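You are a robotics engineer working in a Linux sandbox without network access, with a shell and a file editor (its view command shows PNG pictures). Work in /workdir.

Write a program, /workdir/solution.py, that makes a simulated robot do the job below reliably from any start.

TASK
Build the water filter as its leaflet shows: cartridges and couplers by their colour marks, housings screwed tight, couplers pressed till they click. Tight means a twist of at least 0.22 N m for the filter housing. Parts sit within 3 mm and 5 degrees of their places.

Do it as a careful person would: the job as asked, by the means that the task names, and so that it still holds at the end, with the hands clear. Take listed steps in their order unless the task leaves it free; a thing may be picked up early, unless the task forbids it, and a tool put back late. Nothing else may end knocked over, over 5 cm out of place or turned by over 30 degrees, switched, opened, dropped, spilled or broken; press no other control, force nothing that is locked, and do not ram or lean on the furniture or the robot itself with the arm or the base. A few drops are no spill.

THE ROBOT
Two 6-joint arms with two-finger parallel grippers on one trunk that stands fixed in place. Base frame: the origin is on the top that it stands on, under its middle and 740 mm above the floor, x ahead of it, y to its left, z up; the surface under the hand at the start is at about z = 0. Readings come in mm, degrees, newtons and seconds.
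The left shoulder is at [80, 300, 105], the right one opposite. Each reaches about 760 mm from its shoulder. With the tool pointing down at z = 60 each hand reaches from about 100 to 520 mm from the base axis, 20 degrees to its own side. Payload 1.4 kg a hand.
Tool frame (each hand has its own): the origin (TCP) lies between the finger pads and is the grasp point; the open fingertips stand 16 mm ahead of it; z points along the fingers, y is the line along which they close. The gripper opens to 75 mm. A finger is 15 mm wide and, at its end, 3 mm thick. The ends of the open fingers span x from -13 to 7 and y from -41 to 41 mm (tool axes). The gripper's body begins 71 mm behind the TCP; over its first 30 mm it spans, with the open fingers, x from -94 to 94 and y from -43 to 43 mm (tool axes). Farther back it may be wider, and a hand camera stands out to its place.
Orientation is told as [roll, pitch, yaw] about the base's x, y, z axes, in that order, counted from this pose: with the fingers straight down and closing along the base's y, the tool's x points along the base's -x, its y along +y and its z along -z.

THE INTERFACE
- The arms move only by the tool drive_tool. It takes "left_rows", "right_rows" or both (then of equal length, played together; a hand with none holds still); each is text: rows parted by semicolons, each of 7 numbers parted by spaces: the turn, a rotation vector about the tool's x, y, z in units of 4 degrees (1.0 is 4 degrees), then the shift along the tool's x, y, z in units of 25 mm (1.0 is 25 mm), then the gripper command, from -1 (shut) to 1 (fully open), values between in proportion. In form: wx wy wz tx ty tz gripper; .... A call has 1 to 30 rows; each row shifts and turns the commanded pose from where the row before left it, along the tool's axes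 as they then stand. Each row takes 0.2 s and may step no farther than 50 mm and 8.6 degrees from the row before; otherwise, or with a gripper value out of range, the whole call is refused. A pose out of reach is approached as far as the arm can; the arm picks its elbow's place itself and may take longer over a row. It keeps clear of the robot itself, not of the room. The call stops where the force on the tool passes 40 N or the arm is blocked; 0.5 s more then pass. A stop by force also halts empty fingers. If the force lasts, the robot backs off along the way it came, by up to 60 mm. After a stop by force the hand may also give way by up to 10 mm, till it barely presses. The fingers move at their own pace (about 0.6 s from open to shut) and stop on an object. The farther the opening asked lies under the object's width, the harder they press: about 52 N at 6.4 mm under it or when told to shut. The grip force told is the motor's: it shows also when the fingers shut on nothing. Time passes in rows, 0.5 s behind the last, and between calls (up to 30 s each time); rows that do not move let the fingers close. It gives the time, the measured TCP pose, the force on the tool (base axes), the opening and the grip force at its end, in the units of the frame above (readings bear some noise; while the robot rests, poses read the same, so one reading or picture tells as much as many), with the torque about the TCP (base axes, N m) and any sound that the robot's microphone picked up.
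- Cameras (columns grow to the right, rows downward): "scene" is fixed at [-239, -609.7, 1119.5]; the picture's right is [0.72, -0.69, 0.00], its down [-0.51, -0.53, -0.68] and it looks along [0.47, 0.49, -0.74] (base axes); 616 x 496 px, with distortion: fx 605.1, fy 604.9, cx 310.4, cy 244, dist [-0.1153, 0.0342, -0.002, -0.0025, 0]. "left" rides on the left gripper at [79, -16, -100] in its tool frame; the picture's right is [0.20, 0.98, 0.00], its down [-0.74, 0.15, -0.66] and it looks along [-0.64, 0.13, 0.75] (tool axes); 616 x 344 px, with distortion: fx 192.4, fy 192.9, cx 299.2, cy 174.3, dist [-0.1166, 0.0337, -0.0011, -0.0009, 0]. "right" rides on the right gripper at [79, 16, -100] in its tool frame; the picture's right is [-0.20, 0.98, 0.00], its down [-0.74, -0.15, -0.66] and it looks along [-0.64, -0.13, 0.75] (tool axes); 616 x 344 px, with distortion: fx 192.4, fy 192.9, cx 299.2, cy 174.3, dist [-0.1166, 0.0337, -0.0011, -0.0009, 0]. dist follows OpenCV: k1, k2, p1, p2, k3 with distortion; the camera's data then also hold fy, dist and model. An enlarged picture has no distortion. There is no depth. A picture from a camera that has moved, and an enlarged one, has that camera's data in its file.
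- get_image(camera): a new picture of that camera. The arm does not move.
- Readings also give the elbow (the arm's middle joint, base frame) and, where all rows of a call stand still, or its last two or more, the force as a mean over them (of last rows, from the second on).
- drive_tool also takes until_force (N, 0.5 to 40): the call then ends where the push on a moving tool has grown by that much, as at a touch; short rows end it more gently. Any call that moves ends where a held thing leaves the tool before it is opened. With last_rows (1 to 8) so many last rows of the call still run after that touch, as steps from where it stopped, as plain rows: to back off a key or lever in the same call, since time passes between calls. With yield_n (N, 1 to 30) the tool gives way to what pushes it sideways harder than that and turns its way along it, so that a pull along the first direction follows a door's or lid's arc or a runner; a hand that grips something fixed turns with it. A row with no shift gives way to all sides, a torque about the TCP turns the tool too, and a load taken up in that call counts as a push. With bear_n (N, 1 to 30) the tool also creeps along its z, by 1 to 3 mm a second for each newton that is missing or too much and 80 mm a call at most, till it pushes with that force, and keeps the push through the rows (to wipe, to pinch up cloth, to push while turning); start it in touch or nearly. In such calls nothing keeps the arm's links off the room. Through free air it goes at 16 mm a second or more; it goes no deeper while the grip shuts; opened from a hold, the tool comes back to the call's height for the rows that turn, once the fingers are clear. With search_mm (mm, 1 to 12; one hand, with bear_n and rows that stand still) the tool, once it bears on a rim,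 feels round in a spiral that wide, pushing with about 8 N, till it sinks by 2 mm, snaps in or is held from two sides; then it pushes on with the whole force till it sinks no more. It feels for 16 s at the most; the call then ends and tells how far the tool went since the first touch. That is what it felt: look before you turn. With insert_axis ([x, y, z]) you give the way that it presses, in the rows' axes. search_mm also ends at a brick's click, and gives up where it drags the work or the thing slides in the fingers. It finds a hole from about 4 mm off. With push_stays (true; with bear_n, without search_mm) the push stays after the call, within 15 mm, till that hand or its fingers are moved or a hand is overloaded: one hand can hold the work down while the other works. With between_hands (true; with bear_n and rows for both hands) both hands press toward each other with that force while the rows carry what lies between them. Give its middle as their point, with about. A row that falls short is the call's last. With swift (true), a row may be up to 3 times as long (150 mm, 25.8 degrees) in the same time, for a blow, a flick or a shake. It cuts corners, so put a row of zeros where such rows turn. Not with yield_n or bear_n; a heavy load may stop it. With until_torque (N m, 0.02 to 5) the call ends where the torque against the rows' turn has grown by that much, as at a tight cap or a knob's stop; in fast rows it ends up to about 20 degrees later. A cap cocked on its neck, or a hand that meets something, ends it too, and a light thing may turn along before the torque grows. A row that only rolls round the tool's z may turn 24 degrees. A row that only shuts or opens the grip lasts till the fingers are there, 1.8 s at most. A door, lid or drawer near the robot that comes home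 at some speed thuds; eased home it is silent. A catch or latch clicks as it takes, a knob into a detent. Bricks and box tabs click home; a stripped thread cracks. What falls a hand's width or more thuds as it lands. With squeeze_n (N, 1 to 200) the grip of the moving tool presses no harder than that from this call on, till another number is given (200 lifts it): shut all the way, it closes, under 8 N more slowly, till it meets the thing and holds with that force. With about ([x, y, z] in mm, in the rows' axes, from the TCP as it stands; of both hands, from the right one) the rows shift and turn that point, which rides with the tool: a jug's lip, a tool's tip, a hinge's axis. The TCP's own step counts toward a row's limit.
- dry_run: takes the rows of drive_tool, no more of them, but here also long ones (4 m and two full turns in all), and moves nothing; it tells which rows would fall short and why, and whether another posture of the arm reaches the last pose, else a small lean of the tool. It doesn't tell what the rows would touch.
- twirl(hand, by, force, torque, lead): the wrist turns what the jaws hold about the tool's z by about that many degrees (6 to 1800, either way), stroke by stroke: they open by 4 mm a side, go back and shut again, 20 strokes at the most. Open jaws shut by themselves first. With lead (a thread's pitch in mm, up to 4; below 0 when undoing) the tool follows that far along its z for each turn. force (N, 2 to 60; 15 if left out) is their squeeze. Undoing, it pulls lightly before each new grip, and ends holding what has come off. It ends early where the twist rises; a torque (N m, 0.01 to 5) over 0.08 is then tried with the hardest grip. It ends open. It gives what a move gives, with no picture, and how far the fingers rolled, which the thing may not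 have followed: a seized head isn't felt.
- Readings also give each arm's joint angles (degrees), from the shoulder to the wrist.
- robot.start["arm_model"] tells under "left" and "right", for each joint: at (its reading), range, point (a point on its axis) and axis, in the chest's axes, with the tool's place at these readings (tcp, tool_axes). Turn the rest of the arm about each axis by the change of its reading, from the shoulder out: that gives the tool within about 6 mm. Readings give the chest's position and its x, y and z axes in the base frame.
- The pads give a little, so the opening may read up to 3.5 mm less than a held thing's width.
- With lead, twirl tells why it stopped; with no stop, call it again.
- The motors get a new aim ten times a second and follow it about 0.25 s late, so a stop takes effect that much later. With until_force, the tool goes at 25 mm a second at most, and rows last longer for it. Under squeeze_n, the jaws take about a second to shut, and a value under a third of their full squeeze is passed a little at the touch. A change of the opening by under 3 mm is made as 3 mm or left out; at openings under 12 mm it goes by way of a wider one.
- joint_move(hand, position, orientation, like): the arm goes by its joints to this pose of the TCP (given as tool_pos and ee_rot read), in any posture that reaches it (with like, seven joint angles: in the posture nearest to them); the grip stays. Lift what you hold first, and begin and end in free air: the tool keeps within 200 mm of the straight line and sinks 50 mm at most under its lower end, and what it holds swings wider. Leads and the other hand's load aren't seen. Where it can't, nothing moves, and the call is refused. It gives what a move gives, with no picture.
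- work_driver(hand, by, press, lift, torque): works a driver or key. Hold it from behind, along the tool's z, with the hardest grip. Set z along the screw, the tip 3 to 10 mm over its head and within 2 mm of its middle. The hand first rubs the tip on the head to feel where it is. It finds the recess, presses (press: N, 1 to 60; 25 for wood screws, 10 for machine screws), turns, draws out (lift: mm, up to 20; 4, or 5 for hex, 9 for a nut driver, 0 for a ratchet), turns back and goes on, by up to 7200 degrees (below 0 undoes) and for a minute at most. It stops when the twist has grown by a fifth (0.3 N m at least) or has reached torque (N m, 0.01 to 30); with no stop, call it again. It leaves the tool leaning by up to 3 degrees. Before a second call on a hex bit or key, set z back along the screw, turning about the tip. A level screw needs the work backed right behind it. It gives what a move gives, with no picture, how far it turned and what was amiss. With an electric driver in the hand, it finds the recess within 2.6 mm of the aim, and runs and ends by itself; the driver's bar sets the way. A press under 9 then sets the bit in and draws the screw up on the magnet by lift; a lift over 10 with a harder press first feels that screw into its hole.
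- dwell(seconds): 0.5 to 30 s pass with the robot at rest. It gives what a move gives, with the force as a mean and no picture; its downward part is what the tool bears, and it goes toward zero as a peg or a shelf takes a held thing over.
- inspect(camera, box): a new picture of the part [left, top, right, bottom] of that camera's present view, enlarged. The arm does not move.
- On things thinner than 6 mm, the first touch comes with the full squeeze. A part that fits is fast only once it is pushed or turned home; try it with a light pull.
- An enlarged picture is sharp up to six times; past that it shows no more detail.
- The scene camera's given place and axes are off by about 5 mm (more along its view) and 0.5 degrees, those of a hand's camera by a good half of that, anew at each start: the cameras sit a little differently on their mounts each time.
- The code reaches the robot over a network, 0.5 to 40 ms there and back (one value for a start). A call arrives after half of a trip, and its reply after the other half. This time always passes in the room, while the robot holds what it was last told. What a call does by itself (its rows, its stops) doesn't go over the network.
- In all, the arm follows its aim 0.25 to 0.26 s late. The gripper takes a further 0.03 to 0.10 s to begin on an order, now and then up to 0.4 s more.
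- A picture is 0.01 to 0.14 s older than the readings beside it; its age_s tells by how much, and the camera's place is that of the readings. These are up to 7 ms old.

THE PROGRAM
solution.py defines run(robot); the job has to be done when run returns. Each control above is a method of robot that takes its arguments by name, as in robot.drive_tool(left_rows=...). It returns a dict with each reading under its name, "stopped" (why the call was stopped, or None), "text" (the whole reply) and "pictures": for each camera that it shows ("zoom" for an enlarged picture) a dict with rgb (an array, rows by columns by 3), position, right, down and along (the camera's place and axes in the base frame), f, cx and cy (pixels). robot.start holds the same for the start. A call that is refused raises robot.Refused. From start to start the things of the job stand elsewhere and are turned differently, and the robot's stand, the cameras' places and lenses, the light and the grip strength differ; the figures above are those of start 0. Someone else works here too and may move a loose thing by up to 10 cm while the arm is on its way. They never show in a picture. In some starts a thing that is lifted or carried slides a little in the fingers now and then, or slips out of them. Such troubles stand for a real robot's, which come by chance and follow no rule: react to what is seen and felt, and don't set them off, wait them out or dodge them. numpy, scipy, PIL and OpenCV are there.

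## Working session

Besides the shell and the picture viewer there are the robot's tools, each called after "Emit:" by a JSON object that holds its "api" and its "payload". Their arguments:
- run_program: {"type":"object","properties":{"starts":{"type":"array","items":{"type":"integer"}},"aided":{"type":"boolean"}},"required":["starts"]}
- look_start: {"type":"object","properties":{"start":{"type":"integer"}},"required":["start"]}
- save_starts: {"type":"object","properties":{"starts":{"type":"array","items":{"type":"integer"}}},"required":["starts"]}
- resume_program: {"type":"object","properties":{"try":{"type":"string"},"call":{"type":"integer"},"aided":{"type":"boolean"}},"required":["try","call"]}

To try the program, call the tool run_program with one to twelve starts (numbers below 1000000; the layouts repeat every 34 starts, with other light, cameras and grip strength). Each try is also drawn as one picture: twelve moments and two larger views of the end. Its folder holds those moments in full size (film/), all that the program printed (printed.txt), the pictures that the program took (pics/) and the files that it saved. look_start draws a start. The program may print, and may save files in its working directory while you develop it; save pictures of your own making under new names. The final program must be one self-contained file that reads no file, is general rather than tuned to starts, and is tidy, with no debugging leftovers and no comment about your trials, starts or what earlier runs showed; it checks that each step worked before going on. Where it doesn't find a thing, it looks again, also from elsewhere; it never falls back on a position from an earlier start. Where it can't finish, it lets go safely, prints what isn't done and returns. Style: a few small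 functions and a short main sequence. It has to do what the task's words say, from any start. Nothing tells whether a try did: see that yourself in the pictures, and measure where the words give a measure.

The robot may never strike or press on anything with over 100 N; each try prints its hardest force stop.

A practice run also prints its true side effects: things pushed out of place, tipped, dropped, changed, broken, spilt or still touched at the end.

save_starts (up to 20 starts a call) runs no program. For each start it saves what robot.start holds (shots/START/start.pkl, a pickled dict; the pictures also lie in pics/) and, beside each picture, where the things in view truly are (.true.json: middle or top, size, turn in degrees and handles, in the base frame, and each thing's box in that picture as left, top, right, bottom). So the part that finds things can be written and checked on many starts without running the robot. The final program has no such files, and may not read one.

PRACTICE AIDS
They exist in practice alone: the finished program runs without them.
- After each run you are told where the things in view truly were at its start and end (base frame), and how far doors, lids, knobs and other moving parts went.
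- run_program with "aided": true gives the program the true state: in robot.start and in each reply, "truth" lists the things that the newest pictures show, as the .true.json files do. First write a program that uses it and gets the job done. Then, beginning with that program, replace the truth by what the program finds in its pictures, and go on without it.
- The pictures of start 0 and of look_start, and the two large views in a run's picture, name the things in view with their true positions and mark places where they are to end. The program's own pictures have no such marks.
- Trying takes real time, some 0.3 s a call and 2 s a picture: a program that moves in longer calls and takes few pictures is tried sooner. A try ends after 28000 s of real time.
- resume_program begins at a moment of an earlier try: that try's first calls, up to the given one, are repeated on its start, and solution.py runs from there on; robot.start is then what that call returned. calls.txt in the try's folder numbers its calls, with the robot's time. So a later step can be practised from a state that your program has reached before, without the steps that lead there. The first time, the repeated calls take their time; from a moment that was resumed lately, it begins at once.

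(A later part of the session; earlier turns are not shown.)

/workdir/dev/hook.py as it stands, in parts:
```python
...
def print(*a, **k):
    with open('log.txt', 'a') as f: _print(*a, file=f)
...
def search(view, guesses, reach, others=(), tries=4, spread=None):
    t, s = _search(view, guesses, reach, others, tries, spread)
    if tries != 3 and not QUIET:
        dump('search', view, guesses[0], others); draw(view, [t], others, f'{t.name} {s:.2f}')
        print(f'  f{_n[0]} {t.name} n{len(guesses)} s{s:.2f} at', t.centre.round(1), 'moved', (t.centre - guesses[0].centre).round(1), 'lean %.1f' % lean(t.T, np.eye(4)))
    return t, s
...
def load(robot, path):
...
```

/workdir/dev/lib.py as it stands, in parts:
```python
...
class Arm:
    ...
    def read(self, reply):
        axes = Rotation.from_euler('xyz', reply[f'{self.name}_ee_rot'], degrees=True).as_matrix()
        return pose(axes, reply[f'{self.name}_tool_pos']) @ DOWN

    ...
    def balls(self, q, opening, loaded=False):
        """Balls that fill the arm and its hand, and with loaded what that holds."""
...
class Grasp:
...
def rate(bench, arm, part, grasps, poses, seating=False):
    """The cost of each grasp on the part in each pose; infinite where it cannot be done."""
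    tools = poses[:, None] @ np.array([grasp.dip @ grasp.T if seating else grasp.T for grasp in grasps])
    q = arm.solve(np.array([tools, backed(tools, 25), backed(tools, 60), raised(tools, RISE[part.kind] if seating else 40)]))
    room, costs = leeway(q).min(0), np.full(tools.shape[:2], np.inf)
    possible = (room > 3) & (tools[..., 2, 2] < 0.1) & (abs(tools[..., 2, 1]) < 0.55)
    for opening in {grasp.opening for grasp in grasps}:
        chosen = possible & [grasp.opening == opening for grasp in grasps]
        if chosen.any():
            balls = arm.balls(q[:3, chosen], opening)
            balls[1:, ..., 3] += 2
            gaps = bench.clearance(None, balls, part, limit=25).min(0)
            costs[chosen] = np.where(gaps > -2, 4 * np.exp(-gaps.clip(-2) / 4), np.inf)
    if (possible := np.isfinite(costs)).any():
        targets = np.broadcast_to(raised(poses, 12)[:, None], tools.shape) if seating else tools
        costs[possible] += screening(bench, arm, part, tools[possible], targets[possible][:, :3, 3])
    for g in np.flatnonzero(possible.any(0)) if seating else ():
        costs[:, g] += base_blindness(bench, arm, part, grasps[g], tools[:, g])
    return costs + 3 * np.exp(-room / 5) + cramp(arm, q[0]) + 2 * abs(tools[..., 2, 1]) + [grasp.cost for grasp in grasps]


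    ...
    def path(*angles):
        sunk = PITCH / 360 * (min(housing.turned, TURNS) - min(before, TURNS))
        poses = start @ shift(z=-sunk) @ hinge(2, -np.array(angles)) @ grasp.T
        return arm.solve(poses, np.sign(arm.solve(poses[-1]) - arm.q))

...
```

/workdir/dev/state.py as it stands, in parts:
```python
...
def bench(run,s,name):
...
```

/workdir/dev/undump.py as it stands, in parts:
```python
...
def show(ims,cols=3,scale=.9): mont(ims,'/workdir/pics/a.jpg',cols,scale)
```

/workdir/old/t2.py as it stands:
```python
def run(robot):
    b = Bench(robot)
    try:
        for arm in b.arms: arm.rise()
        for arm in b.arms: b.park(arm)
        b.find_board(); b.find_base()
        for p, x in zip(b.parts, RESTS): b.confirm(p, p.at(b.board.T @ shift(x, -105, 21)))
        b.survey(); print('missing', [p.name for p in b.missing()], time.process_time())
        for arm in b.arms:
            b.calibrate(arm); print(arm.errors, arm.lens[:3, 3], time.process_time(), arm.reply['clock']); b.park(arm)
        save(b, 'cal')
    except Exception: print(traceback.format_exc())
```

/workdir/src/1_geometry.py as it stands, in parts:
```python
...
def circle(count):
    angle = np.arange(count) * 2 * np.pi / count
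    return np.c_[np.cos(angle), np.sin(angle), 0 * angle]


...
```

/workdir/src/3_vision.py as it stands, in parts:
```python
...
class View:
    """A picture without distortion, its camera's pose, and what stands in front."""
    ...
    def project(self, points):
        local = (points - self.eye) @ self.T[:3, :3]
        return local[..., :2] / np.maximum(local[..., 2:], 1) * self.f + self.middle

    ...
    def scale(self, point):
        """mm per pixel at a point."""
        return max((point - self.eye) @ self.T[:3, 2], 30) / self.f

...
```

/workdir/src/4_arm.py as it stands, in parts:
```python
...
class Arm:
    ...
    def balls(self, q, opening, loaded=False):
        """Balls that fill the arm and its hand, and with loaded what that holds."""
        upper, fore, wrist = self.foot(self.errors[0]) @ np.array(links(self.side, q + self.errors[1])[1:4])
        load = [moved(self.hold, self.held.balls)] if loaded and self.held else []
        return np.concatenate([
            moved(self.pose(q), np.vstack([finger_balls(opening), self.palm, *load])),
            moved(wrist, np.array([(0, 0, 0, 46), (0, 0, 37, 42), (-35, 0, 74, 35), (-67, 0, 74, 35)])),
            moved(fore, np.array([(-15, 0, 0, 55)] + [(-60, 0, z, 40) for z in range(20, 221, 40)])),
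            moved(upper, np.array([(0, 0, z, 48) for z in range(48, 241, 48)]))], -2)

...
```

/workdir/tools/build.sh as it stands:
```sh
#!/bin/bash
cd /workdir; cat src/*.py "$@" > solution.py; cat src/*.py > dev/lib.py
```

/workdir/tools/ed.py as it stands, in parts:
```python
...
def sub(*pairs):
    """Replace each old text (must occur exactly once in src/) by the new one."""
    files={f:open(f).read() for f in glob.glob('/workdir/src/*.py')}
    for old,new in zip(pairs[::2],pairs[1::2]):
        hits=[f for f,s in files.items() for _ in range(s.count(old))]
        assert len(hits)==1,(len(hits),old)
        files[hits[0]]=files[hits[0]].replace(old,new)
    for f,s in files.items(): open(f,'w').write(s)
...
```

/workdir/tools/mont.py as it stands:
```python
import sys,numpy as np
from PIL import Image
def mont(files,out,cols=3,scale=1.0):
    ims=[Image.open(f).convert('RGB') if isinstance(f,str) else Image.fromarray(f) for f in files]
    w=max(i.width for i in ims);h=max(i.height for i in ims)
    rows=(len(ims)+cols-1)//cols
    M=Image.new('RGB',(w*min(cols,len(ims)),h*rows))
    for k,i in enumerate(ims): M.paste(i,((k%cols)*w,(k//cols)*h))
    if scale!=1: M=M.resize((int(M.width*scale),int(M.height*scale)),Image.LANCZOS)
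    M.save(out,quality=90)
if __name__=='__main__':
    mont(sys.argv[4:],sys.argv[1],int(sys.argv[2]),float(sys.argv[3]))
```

```bash
cd /workdir; cat dev/t2.py; echo ------; cat dev/state.py; echo -----; cat dev/world2.py; echo ----; cat dev/hook.py; ls runs | tail; ls runs/056*
```

```text
from state import *
ims=[]
for k in (0,1):
    rgb,f,mid,T,B=pickle.load(open(f'/workdir/runs/056_start98/w{k}.pkl','rb')); v=View(rgb,f,mid,T)
    im=np.ascontiguousarray(np.clip(rgb*1.4,0,255).astype('u1'))
    for i,b in enumerate(B[34:]):
        p=v.project(b[:3]); cv2.circle(im,(int(p[0]),int(p[1])),int(b[3]/v.scale(b[:3])),(0,255,0) if 19<=i<23 else (255,255,0),1)
    ims.append(im)
show(ims,2,1.0)
------
from undump import *
class R: pass
def bench(run,s,name):
    r=R(); r.start=pickle.load(open(f'/workdir/shots/{s%34}/start.pkl','rb')); b=Bench(r)
    st=pickle.load(open(f'/workdir/runs/{run}_start{s}/{name}.pkl','rb'))
    for a,x,pk in zip(b.arms,st['arms'],st['parked']):
        a.errors,a.lens,a.aim,a.width,a.lag,a.mount=x[:6]; a.q=a.aim; a.T=a.pose(a.q); a.parked=pk
    b.scene.T,b.scene.fix=st['scene'][:2]; b.marks=st['marks']
    for t,T in zip((b.base,b.board,b.fittings,b.leaflet,*b.parts),st['T']): t.T=T
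    for p,x,f in zip(b.parts,st['seat'],st['flags']): p.seat,(p.lost,p.fast)=x,f
    return b
def near(b,a,q,opening,n=4):
    B=a.balls(np.array(q,float),opening); out=[]
    for t in b.things():
        d=t.distance(B[:-UPPER_ARM,:3])-B[:-UPPER_ARM,3]; i=d.argmin(); out.append((round(d[i]),t.name,i-len(B),B[i].round()))
    own=cdist(B[:-14,:3],B[-12:,:3])-B[:-14,3:]-B[-12:,3]; i,j=np.unravel_index(own.argmin(),own.shape)
    print('TCP',a.pose(np.array(q,float))[:3,3].round(),'z',a.pose(np.array(q,float))[:3,2],'own',own.min().round(),i-len(B),j-12,B[i].round())
    for o in sorted(out,key=lambda o:o[0])[:n]: print('   ',o)
import json
def true_things(s):
    out={}
    for f in sorted(glob.glob(f'/workdir/shots/{s%34}/pics/*.true.json')):
        d=json.load(open(f)); d=d if isinstance(d,list) else d['things']
        for t in d: out[t['name'],tuple(t['centre'])]=t
    return list(out.values())
-----
from state import *
import time
def whole(run,s):
    b=bench(run,s,'s01'); out=[]; t0=time.time()
    for a in b.arms: a.q=a.aim=PARKS[0]; a.T=a.pose(a.q); a.parked=True
    def do(m):
        p=m.part; c=rate(b,m.arm,p,[m.grasp],m.ends,m.seating)[:,0]; p.T=m.ends[c.argmin()]
        return f"{m.arm.name[0]}{m.grasp.T[2,3]:.0f}/{m.grasp.tilt}({m.cost:.0f}){'' if m.seating else ('U' if p.upright else 'L')+'%d,%d'%tuple(p.centre[:2])} "
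    room,h=min(((rolling_room(b,p),p) for p in b.parts if p.kind=='housing' and not p.lost),key=lambda x:x[0])
    if room<75:
        m=plan(b,h,b.base.T@shift(z=9),0,False); out.append(f'SEC{room}:'+(do(m) if np.isfinite(m.cost) else 'FAIL '))
    for name,x in jobs_of(b):
        parts=[p for p in b.parts if p.name==name and p.seat is None and not p.lost]
        if not parts: out.append('LOST '); continue
        kind=parts[0].kind; txt=kind[:3]+':'
        for k in range(4):
            try: m=cheapest([plan(b,p,b.base.T@shift(x,0,LET_GO[kind]),0) for p in parts],'')
            except Trouble: txt+='FAIL '; p=parts[0]; break
            p=m.part; txt+=do(m)
            if m.seating: break
        p.seat=shift(x,0,REST[kind]); p.T=b.base.T@p.seat
        try:
            if kind=='housing': a,g,_,span=plan_strokes(b,p,0); txt+=f'S{span} '
            if kind=='coupler': a,g,_=plan_press(b,p,0); txt+=f'P{a.name[0]}{g.tilt} '
        except Trouble: txt+='NOFIX '
        if kind!='ring' or 'FAIL' in txt or m.cost>5: out.append(txt[4:]+'| ')
    print(s,f'{time.time()-t0:.0f}s',''.join(out),flush=True)
for k in sys.argv[1:]:
    r,s=k.split('_'); whole(r,int(s))
----




# ------------------------------------------------------------ dev only
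import pickle, time, traceback, os, functools
np.set_printoptions(precision=2, suppress=True, linewidth=170)
_n, _print, BENCH, QUIET, VERBOSE = [0], print, [], [], False
def print(*a, **k):
    with open('log.txt', 'a') as f: _print(*a, file=f)
def clock(): return max(a.reply['clock'] for a in BENCH[0].arms) if BENCH else 0
def draw(view, things, others=(), txt=''):
    im = np.ascontiguousarray(np.clip(view.rgb, 0, 255).astype('u1'))
    for t in things:
        p, u, n, c, _ = outline(view, t, [*others, *view.screens])
        if len(u) == 0: continue
        d, w = match_edges(view, u, n, c, 2)
        for a, b, e in zip(u, w, d): cv2.circle(im, (int(a[0] + .5), int(a[1] + .5)), 1, (0, 255, 0) if b > .3 and abs(e) < 1.5 else (255, 0, 255), -1)
    _n[0] += 1
    cv2.putText(im, f'{_n[0]} {txt}', (4, 20), 0, .6, (255, 255, 0), 2)
    cv2.imwrite(f'f{_n[0]:03d}.jpg', im[..., ::-1], [1, 80])
def plain(t):
    if isinstance(t.solids[0], Balls): return ('balls', np.c_[t.solids[0].centres, t.solids[0].radii], t.T)
    if t.name == 'fingers': return ('fingers', 2 * abs(t.points[:, 1]).min() - .4, t.T)
    if t.name == 'base': return ('base', [(p.name, p.seat) for p in BENCH[0].seated()] if len(t.solids) > 14 else [], t.T)
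    return (t.name, None, t.T)
def dump(kind, view, thing, others):
    jpg = cv2.imencode('.jpg', np.clip(view.rgb / 1.3, 0, 255).astype('u1'), [1, 93])[1]
    pickle.dump(dict(kind=kind, jpg=jpg, f=view.f, middle=view.middle, T=view.T, screens=[plain(t) for t in view.screens],
                     thing=plain(thing), others=[plain(t) for t in others]), open(f'v{_n[0] + 1:03d}.pkl', 'wb'))
_search = search
def search(view, guesses, reach, others=(), tries=4, spread=None):
    t, s = _search(view, guesses, reach, others, tries, spread)
    if tries != 3 and not QUIET:
        dump('search', view, guesses[0], others); draw(view, [t], others, f'{t.name} {s:.2f}')
        print(f'  f{_n[0]} {t.name} n{len(guesses)} s{s:.2f} at', t.centre.round(1), 'moved', (t.centre - guesses[0].centre).round(1), 'lean %.1f' % lean(t.T, np.eye(4)))
    return t, s
_note = Arm.note
def note(self, reply):
    new = reply is not getattr(self, 'reply', None); _note(self, reply)
    if new and reply is not self.robot.start and (reply['stopped'] or 'short' in reply['text'] or 'heard' in reply['text']):
        extra = ' | '.join(l for l in reply['text'].splitlines() if not l.startswith(('left_', 'right_', 'chest', 'clock', 'left joints', 'right joints')))
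        print('   !', self.name, reply['clock'], 'aim-q', self.aim - self.q, 'F', reply[self.name + '_force'], extra[:300])
Arm.note = note
_jump = Arm.jump
_send = Arm.send
def send(self, aims, give=5, **o):
    self.before = None; r = _send(self, aims, give, **o)
    if r == 'it fell short': print('   ! short', self.name, 'q', self.q, 'aim-q', self.before, 'goal', aims[-1], len(aims))
    return r
Arm.send = send
def jump(self, q):
    self.before = self.aim - self.q
    try: _jump(self, q)
    except self.robot.Refused as e: print('   ! refused', self.name, str(e)[:150]); raise
Arm.jump = jump
def save(b, name):
    st = dict(arms=[(a.errors, a.lens, a.aim, a.width, a.lag, a.mount, a.camera.lens, a.camera.gain, a.hold, b.parts.index(a.held) if a.held else None) for a in b.arms],
              scene=(b.scene.T, b.scene.fix, b.scene.gain, b.scene.lens), T=[t.T for t in (b.base, b.board, b.fittings, b.leaflet, *b.parts)],
              seat=[p.seat for p in b.parts], turned=[p.turned for p in b.parts], flags=[(p.lost, p.fast) for p in b.parts], held=[(a.grasp.__dict__ if a.grasp else None, a.source) for a in b.arms], clock=clock(), marks=b.marks, parked=[a.parked for a in b.arms], random=b.random)
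    slim = lambda lens: {**lens, 'rgb': np.zeros(lens['rgb'].shape, 'u1')[:1, :1], 'shape': lens['rgb'].shape}
    st['arms'] = [(*s[:6], slim(s[6]), *s[7:]) for s in st['arms']]; st['scene'] = (*st['scene'][:3], slim(st['scene'][3]))
    pickle.dump(st, open(name + '.pkl', 'wb'))
def load(robot, path):
    st = pickle.load(open(path, 'rb'))
    fat = lambda lens: {**lens, 'rgb': np.zeros(lens['shape'], 'u1')} if 'shape' in lens else lens
    robot.start['pictures'] = dict(scene=fat(st['scene'][3]), left=fat(st['arms'][0][6]), right=fat(st['arms'][1][6]))
    b = Bench(robot)
    for a, s, parked in zip(b.arms, st['arms'], st['parked']):
        a.errors, a.lens, a.aim, a.width, a.lag, a.mount, a.camera.lens, a.camera.gain, a.hold, held = s
        a.camera.lens = fat(a.camera.lens); a.held = None if held is None else b.parts[held]; a.note(robot.start); a.parked = parked
    b.scene.T, b.scene.fix, b.scene.gain, _ = st['scene']; b.marks, b.random = st['marks'], st['random']
    for t, T in zip((b.base, b.board, b.fittings, b.leaflet, *b.parts), st['T']): t.T = T
    for p, s, f in zip(b.parts, st["seat"], st.get("flags", [(T is None, False) for T in st["T"][4:]])): p.seat, (p.lost, p.fast) = s, f
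    return b
_init = Bench.__init__
def init(self, robot): _init(self, robot); BENCH[:] = [self]
Bench.__init__ = init
_see_held = see_held
def see_held(arm, view=None):
    view = view or arm.look(apply(arm.T @ arm.hold, arm.held.points), 15); h = arm.hold; dump('held', view.within(arm.T), arm.held.at(h), [])
    try: t, s = _see_held(arm, view)
    except Trouble: draw(view.within(arm.T), [arm.held.at(h)], (), 'held lost'); print(f'  f{_n[0]} held lost, opening', arm.opening); raise
    draw(view.within(arm.T), [t], (), f'held {t.name} {s:.2f}')
    print(f'  f{_n[0]} held {t.name} s{s:.2f} change', gap(h, arm.hold).round(1), 'opening', arm.opening)
    return t, s
_see_base = fit_base
def fit_base(b, view):
    others = b.things(b.base, b.board, b.fittings, *b.seated()); A = b.assembly(); dump('base', view, A, others); QUIET.append(1); T0 = b.base.T
    try: T = _see_base(b, view)
    except Trouble: draw(view, [A], others, 'base lost'); print(f'  f{_n[0]} base lost'); raise
    finally: QUIET.pop()
    s = fit(view, A.at(T), [1e-3] * 6, others, (2,))[1]
    draw(view, [A.at(T)], others, 'base %.2f' % s); print(f'  f{_n[0]} base s{s:.2f} change', gap(T0, T).round(1))
    return T
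def snap(b, points, margin, txt='', arm=None):
    v = b.look(np.atleast_2d(points), margin, arm); draw(v, [], (), txt); print(f'  f{_n[0]} snap', txt)
def state(arm, txt=''):
    r, h = arm.reply, arm.name
    print(f"   {txt} t={r['clock']} p", arm.T[:3, 3].round(1), 'F', r[h + '_force'], 'M', r[h + '_ft_torque'], 'open', r[h + '_opening'], r[h + '_grasp_force'], 'lead', arm.aim - arm.q)
_settle, _nudge = Arm.settle, Arm.nudge
def nudge(self, step):
    q = self.q; _nudge(self, step); self.tries += 1
    if VERBOSE: print('       nudge', step, 'did', self.q - q)
def settle(self, T, within=0.8, point=(0, 0, 0), tries=8, height=.35):
    self.tries = 0; s = _settle(self, T, within, point, tries, height); print('     settle %.1f' % s, self.tries, 'miss', gap(T @ shift(*point), self.T @ shift(*point)).round(1)); return s
Arm.settle, Arm.nudge = settle, nudge
_relax = Arm.relax
def relax(self):
    if not hasattr(self, 'tries') or sys._getframe(1).f_code.co_name != 'settle': state(self, 'relax ' + sys._getframe(1).f_code.co_name)
    _relax(self)
import sys
Arm.relax = relax
def truth(b, *names, cam='scene'):
    r = b.robot.get_image(camera=cam)
    for t in r.get('truth', []):
        if any(n in t['name'] for n in names): print('      truth', t['name'], t['centre'], 'yaw', t.get('yaw'), 'tilt', t.get('tilt'), t.get('foot_top_z'))
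def logged(f, tell):
    @functools.wraps(f)
    def g(*a, **k):
        print(f'[{clock():.0f}s cpu{time.process_time():.0f}] {f.__name__}', tell(*a, **k))
        try: r = f(*a, **k)
        except Exception as e:
            if not hasattr(e, 'told'):
                e.told = 1; print(f'[{clock():.0f}s] TROUBLE in {f.__name__}: {type(e).__name__} {str(e)[:200]}', '<', ' < '.join(t.name for t in traceback.extract_tb(e.__traceback__)[:0:-1]))
            raise
        if r is not None: print(f'    {f.__name__} ->', r)
        return r
    return g
def tell_install(b, name, x, k):
    _s[0] += 1; save(b, f's{_s[0]:02d}'); return f'{name} x={x} setbacks={k} state s{_s[0]:02d} at {clock()}'
_s = [0]
install = logged(install, tell_install)
carry = logged(carry, lambda b, m, s: f'{m.part.name} at {m.part.centre.round()} up={m.part.upright} {m.arm.name} h{m.grasp.T[2, 3]:.0f} tilt {m.grasp.tilt} cost {m.cost:.1f} ' + ('seat' if m.seating else f'-> table {m.ends[0][:3, 3].round()} up={m.ends[0][2, 2] > .9}'))
_screw = screw
def screw(b, h, c):
    try: _screw(b, h, c)
    finally: print('    screw turned %.0f' % h.turned)
screw, press, free_hand = logged(screw, lambda *a: ''), logged(press, lambda *a: ''), logged(free_hand, lambda b, a: a.name)
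secure, tuck_in, examine = (logged(f, lambda *a: '') for f in (secure, tuck_in, examine))
look_round, calibrate = logged(look_round, lambda *a: ''), logged(calibrate, lambda b, a, k: a.name)
Bench.survey = logged(Bench.survey, lambda b, w, k=0: [p.name for p in b.missing()])
Bench.find_base = logged(Bench.find_base, lambda b: '')
_sits = sits
def sits(b, part, seat, arm=None):
    r = _sits(b, part, seat, arm); print('    sits', part.name, r); return r
_run = run
def run(robot):
    try: _run(robot)
    except Exception: print(traceback.format_exc())
    b = BENCH[0]; print(f'[{clock():.0f}s cpu{time.process_time():.0f}] END', b.marks.round(1).tolist())
    for a in b.arms: print(a.name, a.errors.round(1).tolist(), a.lens[:3, 3])
053_start69
053_start71
053_start74
053_start75
053_start89
053_start91
053_start98
054_start75
055_start75
056_start98
calls.txt
f001.jpg
f002.jpg
film
film.png
log.txt
pics
printed.txt
solution.py
v001.pkl
v002.pkl
w0.pkl
w1.pkl
```

```bash
cd /workdir; tools/build.sh dev/hook.py; cat > dev/t2.py <<'E'
from state import *
b=bench('053',98,'s11'); a=b.arms[0]
q=np.array([36.71,10.58,113.69,63.35,82.91,31.72])
B=a.balls(q,30)
print(len(B))
ims=[]
for k in (0,1):
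    rgb,f,mid,T,B0=pickle.load(open(f'/workdir/runs/056_start98/w{k}.pkl','rb')); v=View(rgb,f,mid,T)
    print((B-B0)[-16:].round(1)[[0,3,6,12]])
    im=np.ascontiguousarray(np.clip(rgb*1.4,0,255).astype('u1'))
    for i,x in enumerate(B[34:]):
        p=v.project(x[:3]); cv2.circle(im,(int(p[0]),int(p[1])),int(x[3]/v.scale(x[:3])),(0,255,0) if 19<=i<23 else (255,255,0),1)
    ims.append(im)
show(ims,2,1.0)
E
cd dev; python t2.py; cat undump.py | tail -20
```

```text
69
[[15.1  8.6  2.   0. ]
 [16.5  8.8  2.7  0. ]
 [13.1  8.2  0.2  0. ]
 [15.9  8.2 -1.2  0. ]]
[[15.1  8.6  2.   0. ]
 [16.5  8.8  2.7  0. ]
 [13.1  8.2  0.2  0. ]
 [15.9  8.2 -1.2  0. ]]
    d=pickle.load(open(path(f) if ':' in f else f,'rb'))
    return View(np.float32(cv2.imdecode(d['jpg'],1))*1.3,d['f'],d['middle'],d['T'],[thing(p) for p in d['screens']]),thing(d['thing']),[thing(p) for p in d['others']],d['kind']
def index(pattern):
    """key, kind, name, hand?, old score, guesses"""
    out=[]
    for d in sorted(glob.glob(f'/workdir/runs/{pattern}')):
        lines={int(m[1]):m[2] for m in re.finditer(r'^  f(\d+) (.*)',open(d+'/log.txt').read(),re.M)}
        for f in sorted(glob.glob(d+'/v*.pkl')):
            n=int(f.split('/v')[-1][:-4]); x=pickle.load(open(f,'rb')); l=lines.get(n,''); s=re.search(r' s(\d\.\d+)',l); g=re.search(r' n(\d+) ',l)
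            out.append((d.split('/')[-1].replace('_start','_')+f':{n}',x['kind'],x['thing'][0],any(p[0]=='fingers' for p in x['screens']),float(s[1]) if s else 0,int(g[1]) if g else 1))
    return out
def pic(view,things,others=(),txt=''):
    im=np.ascontiguousarray(np.clip(view.rgb,0,255).astype('u1'))
    for t in things:
        p,u,n,c,_=outline(view,t,[*others,*view.screens])
        if len(u)==0: continue
        d,w=match_edges(view,u,n,c,2)
        for a,b,e in zip(u,w,d): cv2.circle(im,(int(a[0]+.5),int(a[1]+.5)),1,(0,255,0) if b>.25 and abs(e)<1.5 else (255,0,255),-1)
    cv2.putText(im,txt,(4,20),0,.6,(255,255,0),2); return im
def show(ims,cols=3,scale=.9): mont(ims,'/workdir/pics/a.jpg',cols,scale)
```

View /workdir/pics/a.jpg

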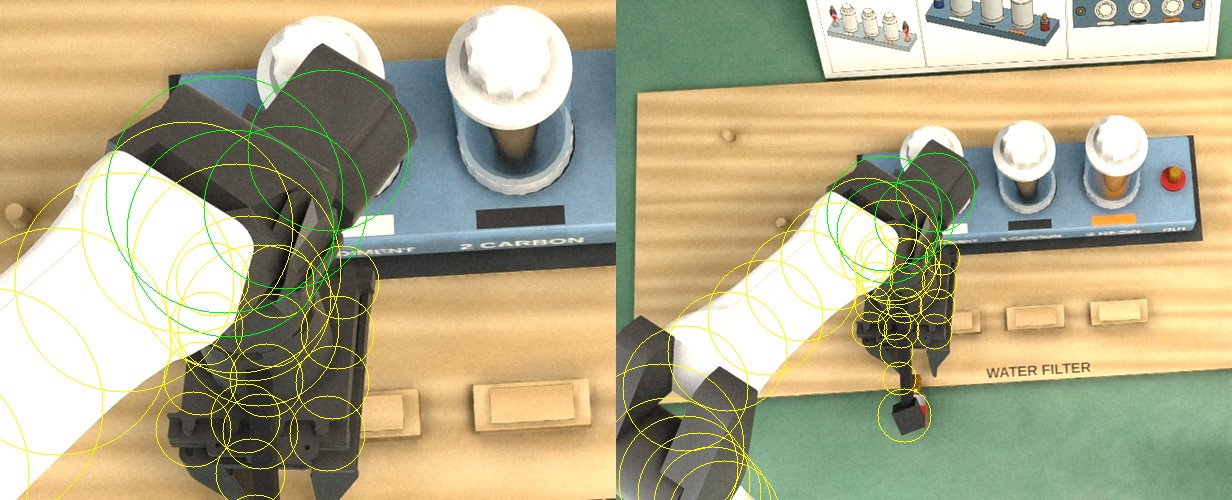

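```bash
cd /workdir; cat tools/ed.py; sed -i 's/(-35, 0, 74, 35), (-67, 0, 74, 35)/(-38, 0, 70, 39), (-70, 0, 68, 42)/' src/4_arm.py; tools/build.sh dev/hook.py; cd dev; python t2.py; time python world2.py 053_75 053_98 053_100 053_38 2>&1 | cut -c1-600
```

```text
import glob
def sub(*pairs):
    """Replace each old text (must occur exactly once in src/) by the new one."""
    files={f:open(f).read() for f in glob.glob('/workdir/src/*.py')}
    for old,new in zip(pairs[::2],pairs[1::2]):
        hits=[f for f,s in files.items() for _ in range(s.count(old))]
        assert len(hits)==1,(len(hits),old)
        files[hits[0]]=files[hits[0]].replace(old,new)
    for f,s in files.items(): open(f,'w').write(s)
def func(name,new,indent='    ',file='*'):
    """Replace a whole def by new text."""
    import re
    hits=[]
    for f in glob.glob(f'/workdir/src/{file}*.py'):
        s=open(f).read()
        hits+=[(f,s,m) for m in re.finditer(rf'^{indent}def {name}\(.*\n(?:(?:{indent} .*)?\n)*?(?=\n*(?:^{indent}\S|^\S|\Z))',s,re.M)]
    assert len(hits)==1,(name,len(hits))
    f,s,m=hits[0]; open(f,'w').write(s[:m.start()]+new.lstrip('\n')+s[m.end():])
69
[[15.1  8.6  2.   0. ]
 [19.6  6.5  8.2  7. ]
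 [13.1  8.2  0.2  0. ]
 [15.9  8.2 -1.2  0. ]]
[[15.1  8.6  2.   0. ]
 [19.6  6.5  8.2  7. ]
 [13.1  8.2  0.2  0. ]
 [15.9  8.2 -1.2  0. ]]
75 23s SEC33:r95/-60.0(6)U440,-350 l14/0.0(8) | l14/0.0(8) | r14/0.0(8) | l80/120.0(10)L275,460 l59/50.0(3) | l84/20.0(1) | l60/30.0(2) | r68/40.0(2) S105 | r95/-70.0(3) S90 | r93/70.0(5)U410,-260 r68/30.0(2) S105 | r47/70.0(7) Pl30 | r52/40.0(1) Pr30 | 
98 17s l14/0.0(8) | l14/0.0(7) | r14/0.0(8) | l60/30.0(1) | l84/20.0(1) | r60/30.0(1) | r68/40.0(2) S105 | r95/-70.0(3) S90 | r95/-60.0(4) S90 | l47/70.0(6) Pl30 | l46/80.0(11)L335,355 l49/60.0(3) Pr30 | 
100 18s l14/0.0(8) | l16/0.0(8) | r16/0.0(8) | l84/20.0(1) | l84/20.0(1) | l60/20.0(1) | r68/-70.0(4) S90 | l124/-60.0(5) S105 | r95/-70.0(2) S90 | r44/-100.0(8)L305,-155 l51/50.0(2) Pl35 | l47/70.0(7) Pr30 | 
38 18s r14/0.0(8) | l14/0.0(8) | r14/0.0(7) | l60/30.0(1) | l60/30.0(1) | r60/30.0(1) | r68/30.0(2) S90 | r95/-70.0(3) S90 | r92/90.0(7)L335,-425 r67/50.0(3) S105 | r47/70.0(6) Pl30 | r47/70.0(7) Pr40 | 
real	1m16.811s
user	1m11.297s
sys	0m1.309s
```

View /workdir/pics/a.jpg

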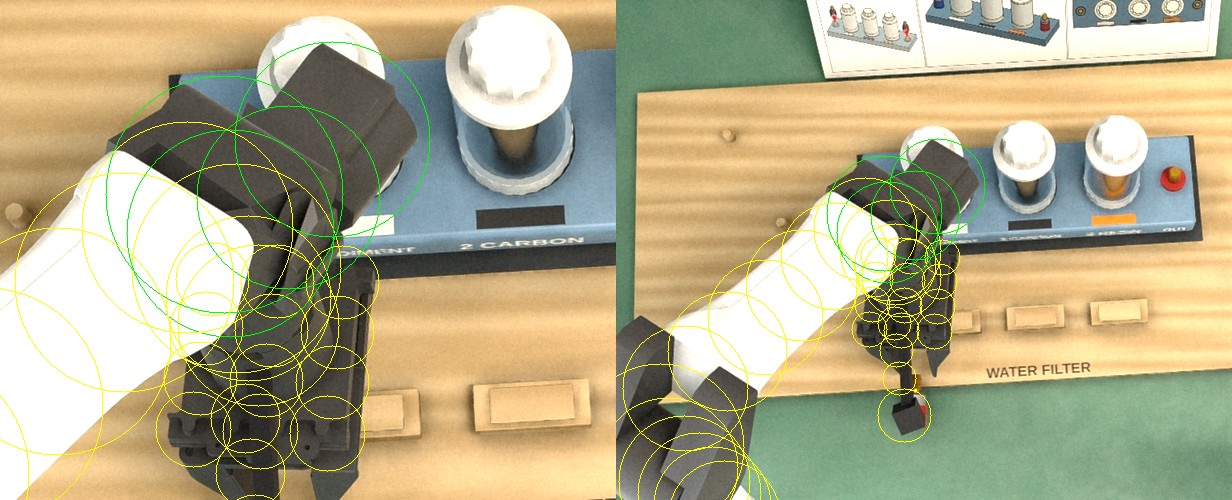

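```bash
cd /workdir; python - <<'E'
import sys; sys.path.insert(0,'tools')
from ed import *
sub("""            balls[1:, ..., 3] += 2
""","""            balls[..., 3] += np.clip(balls[..., 3] / 2 - 3, 0, 4)        # only the fingertips are aimed exactly
            balls[1:, ..., 3] += 2
""")
E
tools/build.sh dev/hook.py; python - <<'E'
import glob,re
d={}
for f in sorted(glob.glob('/workdir/runs/0[45]*_start*/s01.pkl')):
    r,s=re.search(r'(\d+)_start(\d+)',f).groups()
    if int(r) in (44,45,49,51,53): d[int(s)%34]=f'{r}_{s}'
print(len(d)); v=[d[k] for k in sorted(d)]
open('/workdir/dev/la','w').write(' '.join(v[::2])); open('/workdir/dev/lb','w').write(' '.join(v[1::2]))
E
cd dev; (OMP_NUM_THREADS=1 python world2.py $(cat la) > oa 2>&1 &  OMP_NUM_THREADS=1 python world2.py $(cat lb) > ob 2>&1; wait); cat oa ob | cut -c1-420
```

```text
33
0 29s SEC57:r91/100.0(7)L275,-425 l14/0.0(7) | l14/0.0(7) | l14/0.0(8) | l60/30.0(1) | l84/20.0(1) | l84/20.0(1) | l68/30.0(2) S90 | r94/60.0(5)U320,-155 l68/30.0(2) S90 | r63/140.0(8)L410,-229 r95/-70.0(5) S90 | r51/-60.0(7)U320,-230 l51/50.0(1) Pl35 | l47/70.0(5) Pr35 | 
2 29s SEC45:r95/-70.0(7)L350,-410 l14/0.0(8) | l16/0.0(8) | l14/0.0(8) | l84/20.0(1) | l84/20.0(1) | l60/20.0(2) | r68/-70.0(4) S90 | l124/-60.0(6) S90 | r91/100.0(6)L335,-215 r95/-70.0(2) S90 | l46/-90.0(8)L245,460 l51/50.0(2) Pl35 | l12/-110.0(25)L245,460 l51/50.0(3) Pr35 | 
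38 19s r14/0.0(8) | l14/0.0(8) | r14/0.0(7) | l60/30.0(1) | l60/30.0(1) | r60/30.0(1) | r68/30.0(2) S90 | r95/-70.0(3) S90 | r92/90.0(7)L335,-425 r67/50.0(3) S105 | r47/70.0(6) Pl35 | r47/70.0(7) Pr40 | 
74 25s l14/0.0(7) | l14/0.0(7) | l14/0.0(7) | l84/20.0(1) | l84/20.0(1) | l84/20.0(1) | r68/-70.0(4) S105 | l95/-60.0(4) S90 | r91/100.0(5)L275,-395 r95/-70.0(2) S90 | r47/70.0(5) Pl35 | l49/60.0(10) Pr35 | 
42 17s l14/0.0(7) | l14/0.0(7) | l14/0.0(7) | l84/20.0(1) | l84/20.0(1) | l84/20.0(1) | l68/30.0(1) S105 | l95/-60.0(4) S105 | r95/-70.0(2) S90 | l47/70.0(5) Pl35 | l44/-100.0(8)L290,460 l49/60.0(3) Pr35 | 
45 17s l13/-10.0(9) | l14/0.0(8) | r13/-10.0(9) | l60/30.0(1) | l60/30.0(1) | r59/50.0(3) | l68/40.0(3) S90 | r91/110.0(11)L290,-290 l124/-60.0(7) S90 | LOST r52/-50.0(6)U290,-200 l52/40.0(1) Pl40 | r8/130.0(25)L380,-290 r51/50.0(3) Pr20 | 
47 20s l14/0.0(7) | l14/0.0(7) | r14/0.0(7) | l84/20.0(1) | l84/20.0(1) | l60/20.0(2) | r68/30.0(3) S105 | r95/-80.0(4) S90 | r91/100.0(6)L305,-290 r95/-70.0(3) S105 | l47/70.0(6) Pl35 | l42/100.0(8)L380,385 l49/60.0(3) Pr35 | 
15 18s r14/0.0(8) | l14/0.0(7) | r14/0.0(8) | l60/30.0(1) | l84/20.0(1) | r60/30.0(1) | r68/30.0(2) S105 | r68/-70.0(3) S105 | r91/100.0(7)L260,-200 l95/-70.0(3) S90 | r49/60.0(4) Pl35 | r52/40.0(1) Pr35 | 
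17 14s r14/0.0(8) | l14/0.0(8) | r14/0.0(8) | l60/30.0(1) | l84/20.0(1) | r84/20.0(1) | r95/-60.0(5) S105 | r95/-70.0(2) S90 | r67/50.0(4) S105 | r49/60.0(4) Pl35 | l49/60.0(8) Pr35 | 
19 20s l14/0.0(8) | l14/0.0(7) | r14/0.0(8) | l84/20.0(1) | l84/20.0(1) | l60/30.0(2) | l68/30.0(2) S105 | r95/30.0(5)U260,-215 l68/30.0(2) S105 | r95/-70.0(2) S105 | l51/-60.0(6) Pl35 | l47/70.0(6) Pr35 | 
89 17s l14/0.0(8) | l14/0.0(7) | l15/20.0(9) | l60/30.0(1) | l84/20.0(1) | l60/30.0(1) | l68/30.0(2) S105 | l95/-60.0(6) S90 | r121/70.0(10)U500,-260 r67/50.0(3) S90 | l47/70.0(6) Pl40 | l49/60.0(6) Pr35 | 
91 28s r14/0.0(8) | l14/0.0(9) | r14/0.0(8) | l60/30.0(1) | l60/30.0(1) | r60/40.0(2) | r93/70.0(6)U485,-440 r68/30.0(2) S105 | r91/110.0(6)L320,-290 r95/-70.0(2) S90 | r119/80.0(9)U500,-290 r68/30.0(2) S90 | l44/-100.0(8)L350,340 l49/60.0(3) Pl35 | l49/60.0(4) Pr35 | 
25 22s l14/0.0(6) | l14/0.0(7) | l14/0.0(7) | l60/30.0(1) | l84/20.0(1) | l84/20.0(1) | l68/40.0(3) S105 | r95/-70.0(6)U365,-140 l68/40.0(2) S105 | r91/110.0(5)L290,-140 l95/-70.0(2) S90 | l49/60.0(7) Pl40 | l49/60.0(5) Pr35 | 
61 18s l14/0.0(8) | r14/0.0(7) | l14/0.0(8) | l60/30.0(1) | l60/30.0(1) | l84/20.0(1) | l68/30.0(2) S105 | r68/30.0(2) S105 | r91/120.0(7)L290,-155 l95/-60.0(4) S90 | LOST l47/70.0(5) Pl40 | 
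63 17s l14/0.0(7) | l14/0.0(7) | r14/0.0(7) | l84/20.0(1) | l84/20.0(1) | LOST l68/30.0(2) S105 | r94/60.0(6)U320,-200 l68/40.0(2) S90 | r95/-70.0(2) S90 | LOST LOST 
65 18s l13/-10.0(8) | r14/0.0(8) | l14/0.0(8) | l60/30.0(1) | r59/50.0(3) | l84/20.0(1) | r68/40.0(3) S90 | r68/40.0(2) S90 | r95/-70.0(4) S90 | r42/100.0(14)L335,-260 r49/60.0(3) Pr40 | l44/90.0(8)L305,340 l49/60.0(3) Pl35 | 
101 21s l16/0.0(8) | l16/0.0(8) | l14/0.0(8) | l60/-60.0(5) | l84/20.0(1) | l84/20.0(1) | l68/30.0(2) S105 | l68/40.0(3) S105 | r95/-70.0(6)U380,-95 l68/30.0(2) S90 | r51/-60.0(6)U350,-170 r52/40.0(1) Pl40 | l49/60.0(4) Pl40 | 
69 16s r13/-10.0(9) | r14/0.0(8) | l14/0.0(8) | l60/30.0(1) | l60/40.0(2) | l60/30.0(1) | r68/40.0(3) S105 | r95/-60.0(4) S90 | r95/-70.0(3) S90 | r52/40.0(1) Pr35 | r47/70.0(6) Pl35 | 
71 11s r14/0.0(7) | l14/0.0(7) | r14/0.0(7) | l60/30.0(1) | l84/20.0(1) | LOST r91/100.0(9)L290,-245 r95/-60.0(5) S90 | LOST LOST LOST LOST 
5 28s SEC60:r95/-60.0(5)U470,-350 l14/0.0(8) | l14/0.0(8) | r14/0.0(7) | l84/20.0(1) | l84/20.0(1) | r60/40.0(2) | r68/30.0(2) S90 | r95/-70.0(3) S105 | r91/110.0(7)L335,-335 r67/50.0(3) S90 | l39/120.0(8)L320,340 l51/50.0(3) Pl35 | l42/100.0(8)L395,355 l49/60.0(3) Pr35 | 
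75 28s SEC33:r95/-70.0(7)U440,-350 l14/0.0(8) | l14/0.0(8) | r14/0.0(8) | l80/120.0(11)L275,460 l84/-70.0(4) | l84/20.0(1) | l60/30.0(2) | r68/40.0(3) S105 | r95/-70.0(3) S90 | r93/70.0(5)U410,-260 r68/30.0(2) S105 | l39/120.0(9)L335,340 l49/60.0(3) Pl35 | r52/40.0(1) Pr35 | 
9 27s l14/0.0(8) | l14/0.0(8) | r14/0.0(8) | l84/20.0(1) | l84/20.0(1) | l60/20.0(1) | r68/40.0(3) S105 | r94/60.0(6)U260,250 l68/30.0(2) S105 | r91/100.0(5)L275,-395 r95/-70.0(2) S90 | l44/90.0(7)L320,400 l49/60.0(3) Pl35 | l49/60.0(6) Pr35 | 
46 19s r14/0.0(7) | r14/0.0(7) | r14/0.0(7) | l60/40.0(2) | r60/40.0(2) | l60/30.0(1) | r68/30.0(2) S105 | r124/-60.0(6) S105 | r92/90.0(5)L350,-410 r95/-70.0(2) S90 | LOST r52/-50.0(6)U410,-365 r51/50.0(1) Pl35 | 
14 17s l14/0.0(8) | r14/0.0(7) | l14/0.0(7) | l60/30.0(1) | l60/30.0(1) | l84/20.0(1) | r68/-70.0(4) S90 | r91/100.0(6)L350,-335 r95/-70.0(2) S90 | LOST r49/60.0(7) Pr35 | l47/70.0(4) Pl15 | 
50 34s r14/0.0(7) | r14/0.0(7) | r14/0.0(7) | l60/30.0(1) | l60/30.0(1) | r60/30.0(1) | r93/80.0(7)U260,250 r68/40.0(3) S105 | r92/-120.0(6)L230,-440 r95/-70.0(3) S90 | r91/100.0(7)L305,-425 r67/50.0(3) S105 | r47/70.0(5) Pl35 | r47/70.0(5) Pr35 | 
18 16s l16/0.0(7) | l16/0.0(7) | l16/0.0(8) | l84/20.0(1) | l85/10.0(1) | l84/20.0(1) | l68/30.0(2) S105 | l68/40.0(3) S105 | r95/-70.0(2) S105 | l47/70.0(4) Pl0 | l46/-90.0(16)L380,445 l49/60.0(3) Pr35 | 
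20 18s l14/0.0(7) | l14/0.0(7) | l14/0.0(7) | l84/20.0(1) | l84/20.0(1) | l84/20.0(1) | l68/30.0(2) S90 | r95/-70.0(6)U410,-155 l68/40.0(2) S90 | r95/-70.0(2) S90 | l47/70.0(6) Pl35 | l49/60.0(3) Pr35 | 
22 16s r14/0.0(8) | l14/0.0(8) | r14/0.0(7) | l60/30.0(1) | l60/30.0(1) | l60/30.0(3) | r68/-70.0(3) S90 | r95/-80.0(2) S105 | r95/-70.0(2) S105 | r47/70.0(7) Pl40 | r39/120.0(10)L290,-350 r51/50.0(3) Pr35 | 
24 17s l14/0.0(7) | l14/0.0(7) | l14/0.0(8) | l60/30.0(1) | l84/20.0(1) | l84/20.0(2) | l68/30.0(2) S90 | r69/-50.0(6)U260,-170 l68/30.0(2) S90 | r95/-70.0(2) S90 | l49/60.0(3) Pl35 | l49/60.0(5) Pr35 | 
60 35s l14/0.0(8) | l16/0.0(8) | l14/0.0(8) | l84/-60.0(4) | l84/20.0(1) | l84/20.0(1) | l95/-70.0(6)U320,475 l68/30.0(2) S105 | r94/60.0(5)U305,-110 l68/30.0(2) S105 | r91/110.0(5)L245,-140 l95/-70.0(2) S90 | r46/-90.0(7)L275,-95 l51/50.0(2) Pl40 | l47/70.0(6) Pr35 | 
62 18s l16/0.0(7) | l16/0.0(8) | l16/0.0(8) | l60/30.0(1) | l84/20.0(1) | l84/20.0(1) | l124/-60.0(5) S105 | r96/-50.0(5)U395,-95 l68/30.0(2) S105 | LOST r44/90.0(10)L230,-155 l49/60.0(3) Pl40 | l44/-100.0(12)L230,-35 l47/70.0(4) Pl15 | 
98 18s l14/0.0(8) | l14/0.0(7) | r14/0.0(8) | l60/30.0(1) | l84/20.0(1) | r60/30.0(1) | r68/40.0(3) S105 | r95/-70.0(3) S90 | r95/-60.0(4) S90 | l47/70.0(6) Pl35 | r44/-100.0(11)L260,-185 r51/50.0(2) Pr35 | 
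100 20s l14/0.0(8) | l16/0.0(8) | r16/0.0(8) | l84/20.0(1) | l84/20.0(1) | l60/20.0(1) | r68/-70.0(4) S90 | l124/-60.0(5) S105 | r95/-70.0(2) S90 | l41/110.0(10)L200,430 l51/50.0(2) Pl35 | l46/80.0(9)L365,460 l49/60.0(3) Pr35 | 
```

```bash
cd /workdir; diff -r src src_053 | grep -c '^[<>]'; cat dev/la; echo; cp dev/lib.py /tmp/lib_new.py; cat src_053/*.py > dev/lib.py; cd dev; K=$(tr ' ' '\n' < la | grep -E '_(2|45|65)$'); K2=$(tr ' ' '\n' < lb | grep -E '_(18|62|75)$'); (OMP_NUM_THREADS=1 python world2.py $K > oa 2>&1 &  OMP_NUM_THREADS=1 python world2.py $K2 > ob 2>&1; wait); cat oa ob | cut -c1-420; cp /tmp/lib_new.py lib.py
```

```text
14
045_0 044_2 053_38 053_74 053_42 053_45 051_47 049_15 045_17 049_19 053_89 053_91 049_25 051_61 051_63 051_65 053_101
2 26s SEC45:r95/-70.0(7)L350,-410 l14/0.0(8) | l16/0.0(8) | l14/0.0(8) | l84/20.0(1) | l84/20.0(1) | l60/20.0(2) | r68/-70.0(4) S90 | l96/-50.0(6)U335,460 l68/30.0(2) S90 | r91/100.0(6)L335,-215 r95/-70.0(2) S90 | l47/70.0(5) Pl35 | l12/-110.0(24)L245,460 l51/50.0(2) Pr30 | 
45 14s l13/-10.0(9) | l14/0.0(8) | r13/-10.0(9) | l60/30.0(1) | l60/30.0(1) | l60/30.0(2) | l68/40.0(3) S90 | r91/110.0(10)L290,-290 r118/90.0(7)U320,385 l68/40.0(2) S90 | LOST r47/70.0(6) Pl35 | r8/130.0(25)L380,-290 r51/50.0(3) Pr20 | 
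65 18s l13/-10.0(8) | r14/0.0(8) | l14/0.0(8) | l60/30.0(1) | r59/50.0(3) | l84/20.0(1) | r68/40.0(2) S90 | r68/30.0(2) S90 | r95/-70.0(4) S90 | r42/100.0(14)L335,-260 r51/50.0(2) Pr35 | l44/90.0(8)L380,340 l51/50.0(2) Pl30 | 
75 22s SEC33:r95/-60.0(6)U440,-350 l14/0.0(8) | l14/0.0(8) | r14/0.0(8) | l80/120.0(10)L275,460 l59/50.0(3) | l84/20.0(1) | l60/30.0(2) | r68/40.0(2) S105 | r95/-70.0(3) S90 | r93/70.0(5)U410,-260 r68/30.0(2) S105 | r47/70.0(7) Pl30 | r52/40.0(1) Pr30 | 
18 15s l16/0.0(7) | l16/0.0(7) | l16/0.0(8) | l84/20.0(1) | l85/10.0(1) | l84/20.0(1) | l68/30.0(2) S105 | l68/40.0(3) S105 | r68/-70.0(2) S105 | l47/70.0(4) Pl0 | l46/-90.0(15)L380,445 l51/50.0(2) Pr30 | 
62 17s l16/0.0(7) | l16/0.0(8) | l16/0.0(8) | l60/30.0(1) | l84/20.0(1) | l84/20.0(1) | l124/-60.0(5) S105 | r95/-60.0(5)U395,-95 l68/30.0(2) S105 | LOST r44/90.0(9)L230,-155 l51/50.0(2) Pl35 | l44/-100.0(11)L230,-35 l47/70.0(4) Pl15 | 
```

```bash
cd /workdir; python - <<'E'
import glob,re
for f in sorted(glob.glob('src/*.py')):
    s=open(f).read(); t=re.sub(r'\n{4,}','\n\n\n',s); open(f,'w').write(t)
    for i,l in enumerate(t.splitlines(),1):
        if len(l)>120: print(f[4:],i,len(l),l.strip())
E
```

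```text
2_things.py 78 125 return Thing('leaflet', [Hull([(x, y, z) for x in (-210, 210) for y, z in ((0, 0), (145.5, 263.5), (190, 0))], 'white')])
3_vision.py 175 122 _, pixels, normals, colours, hidden = outline(view, thing, others, max(2, thing.size / view.scale(thing.centre) / 14))
4_arm.py 48 121 return np.degrees(np.stack([-side * swing, shoulder, elbow, (pitch - shoulder - elbow + np.pi) % (2 * np.pi) - np.pi,
4_arm.py 124 123 + [(x, -side * x / 5.3, -122, 15) for x in (5, 30, 55)] + [(85, -16 * side, -112, 23)], float)
4_arm.py 268 122 poses = [around(self.T[:3, 3], twist(way * t)) @ self.T for t in np.sin(np.linspace(0, np.pi / 2, count + 1)[1:])]
5_bench.py 165 126 middle, whole, others = self.board.T @ shift(0, 35, BASE_TOP), self.assembly(), self.things(self.base, *self.seated())
5_bench.py 194 133 points = np.vstack([apply(self.board.T, [(x, -105, REST_TOP) for x in RESTS]), GROUND[(GROUND % 60 == 0)[:, :2].all(1)]])
5_bench.py 271 130 hidden = np.any([thing.hides(part.cloud, self.scene.T[:3, 3]) for thing in (*bodies, *self.things(part))], axis=0)
6_plan.py 10 121 RIM = np.array([(x, y, 0, 0) for x in range(-168, 169, 24) for y in range(-48, 49, 24) if abs(x) == 168 or abs(y) == 48])
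6_plan.py 68 131 return np.clip((q[..., 2] - 132) / 8, 0, None) + sum(5 * np.exp(-norm(q - bad, axis=-1) ** 2 / 35 ** 2) for bad in arm.awkward)
6_plan.py 86 125 q = arm.solve(np.array([tools, backed(tools, 25), backed(tools, 60), raised(tools, RISE[part.kind] if seating else 40)]))
6_plan.py 102 122 return costs + 3 * np.exp(-room / 5) + cramp(arm, q[0]) + 2 * abs(tools[..., 2, 1]) + [grasp.cost for grasp in grasps]
6_plan.py 127 121 points = (part.centre + np.outer(ways, unit(np.cross(part.T[:3, 2], (0, 0, 1))))) * (1, 1, 0) + (0, 0, BOARD_TOP - 1)
6_plan.py 128 125 return (abs(ways) + 30 * (points[:, 0] < bench.board.centre[0] - 150))[bench.board.distance(points) > 0].min(initial=150)
6_plan.py 190 127 options.append((worst.min() - 0.4 * count + 0.3 * arm.parked, arm, grasps[g], housing.T @ SPINS[spin], 15 * count))
6_plan.py 210 135 grasps = [Grasp(-0.5, side * (inner + outer) / 2, 8, 14.5, abs(tilt) / 20, tilt, outer - inner) for tilt in range(-20, 41, 10)]
7_moves.py 59 126 arm.settle(backed(part.T @ grasp.T, distance), 1.8 + distance / 10, tries=5, height=1 if part.kind == 'ring' else 0.5)
7_moves.py 144 121 guesses += [part.at(there.T @ spin @ shift(0, y, 6.5) @ turn(x=-15)) for spin in SPINS[::2] for y in (4, 14, 24)]
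7_moves.py 146 131 found, score = max((home, score + 0.05), search(view, guesses, 8, others, 6, (8, 8, 2, 3, 3, 1)), key=lambda fitted: fitted[1])
8_job.py 68 134 room, housing = min(((rolling_room(bench, part), part) for part in lying_about), key=lambda pair: pair[0], default=(np.inf, None))
8_job.py 88 126 return {'housing': screw, 'coupler': press}[kind](bench, part, chance) if kind in ('housing', 'coupler') else None
```

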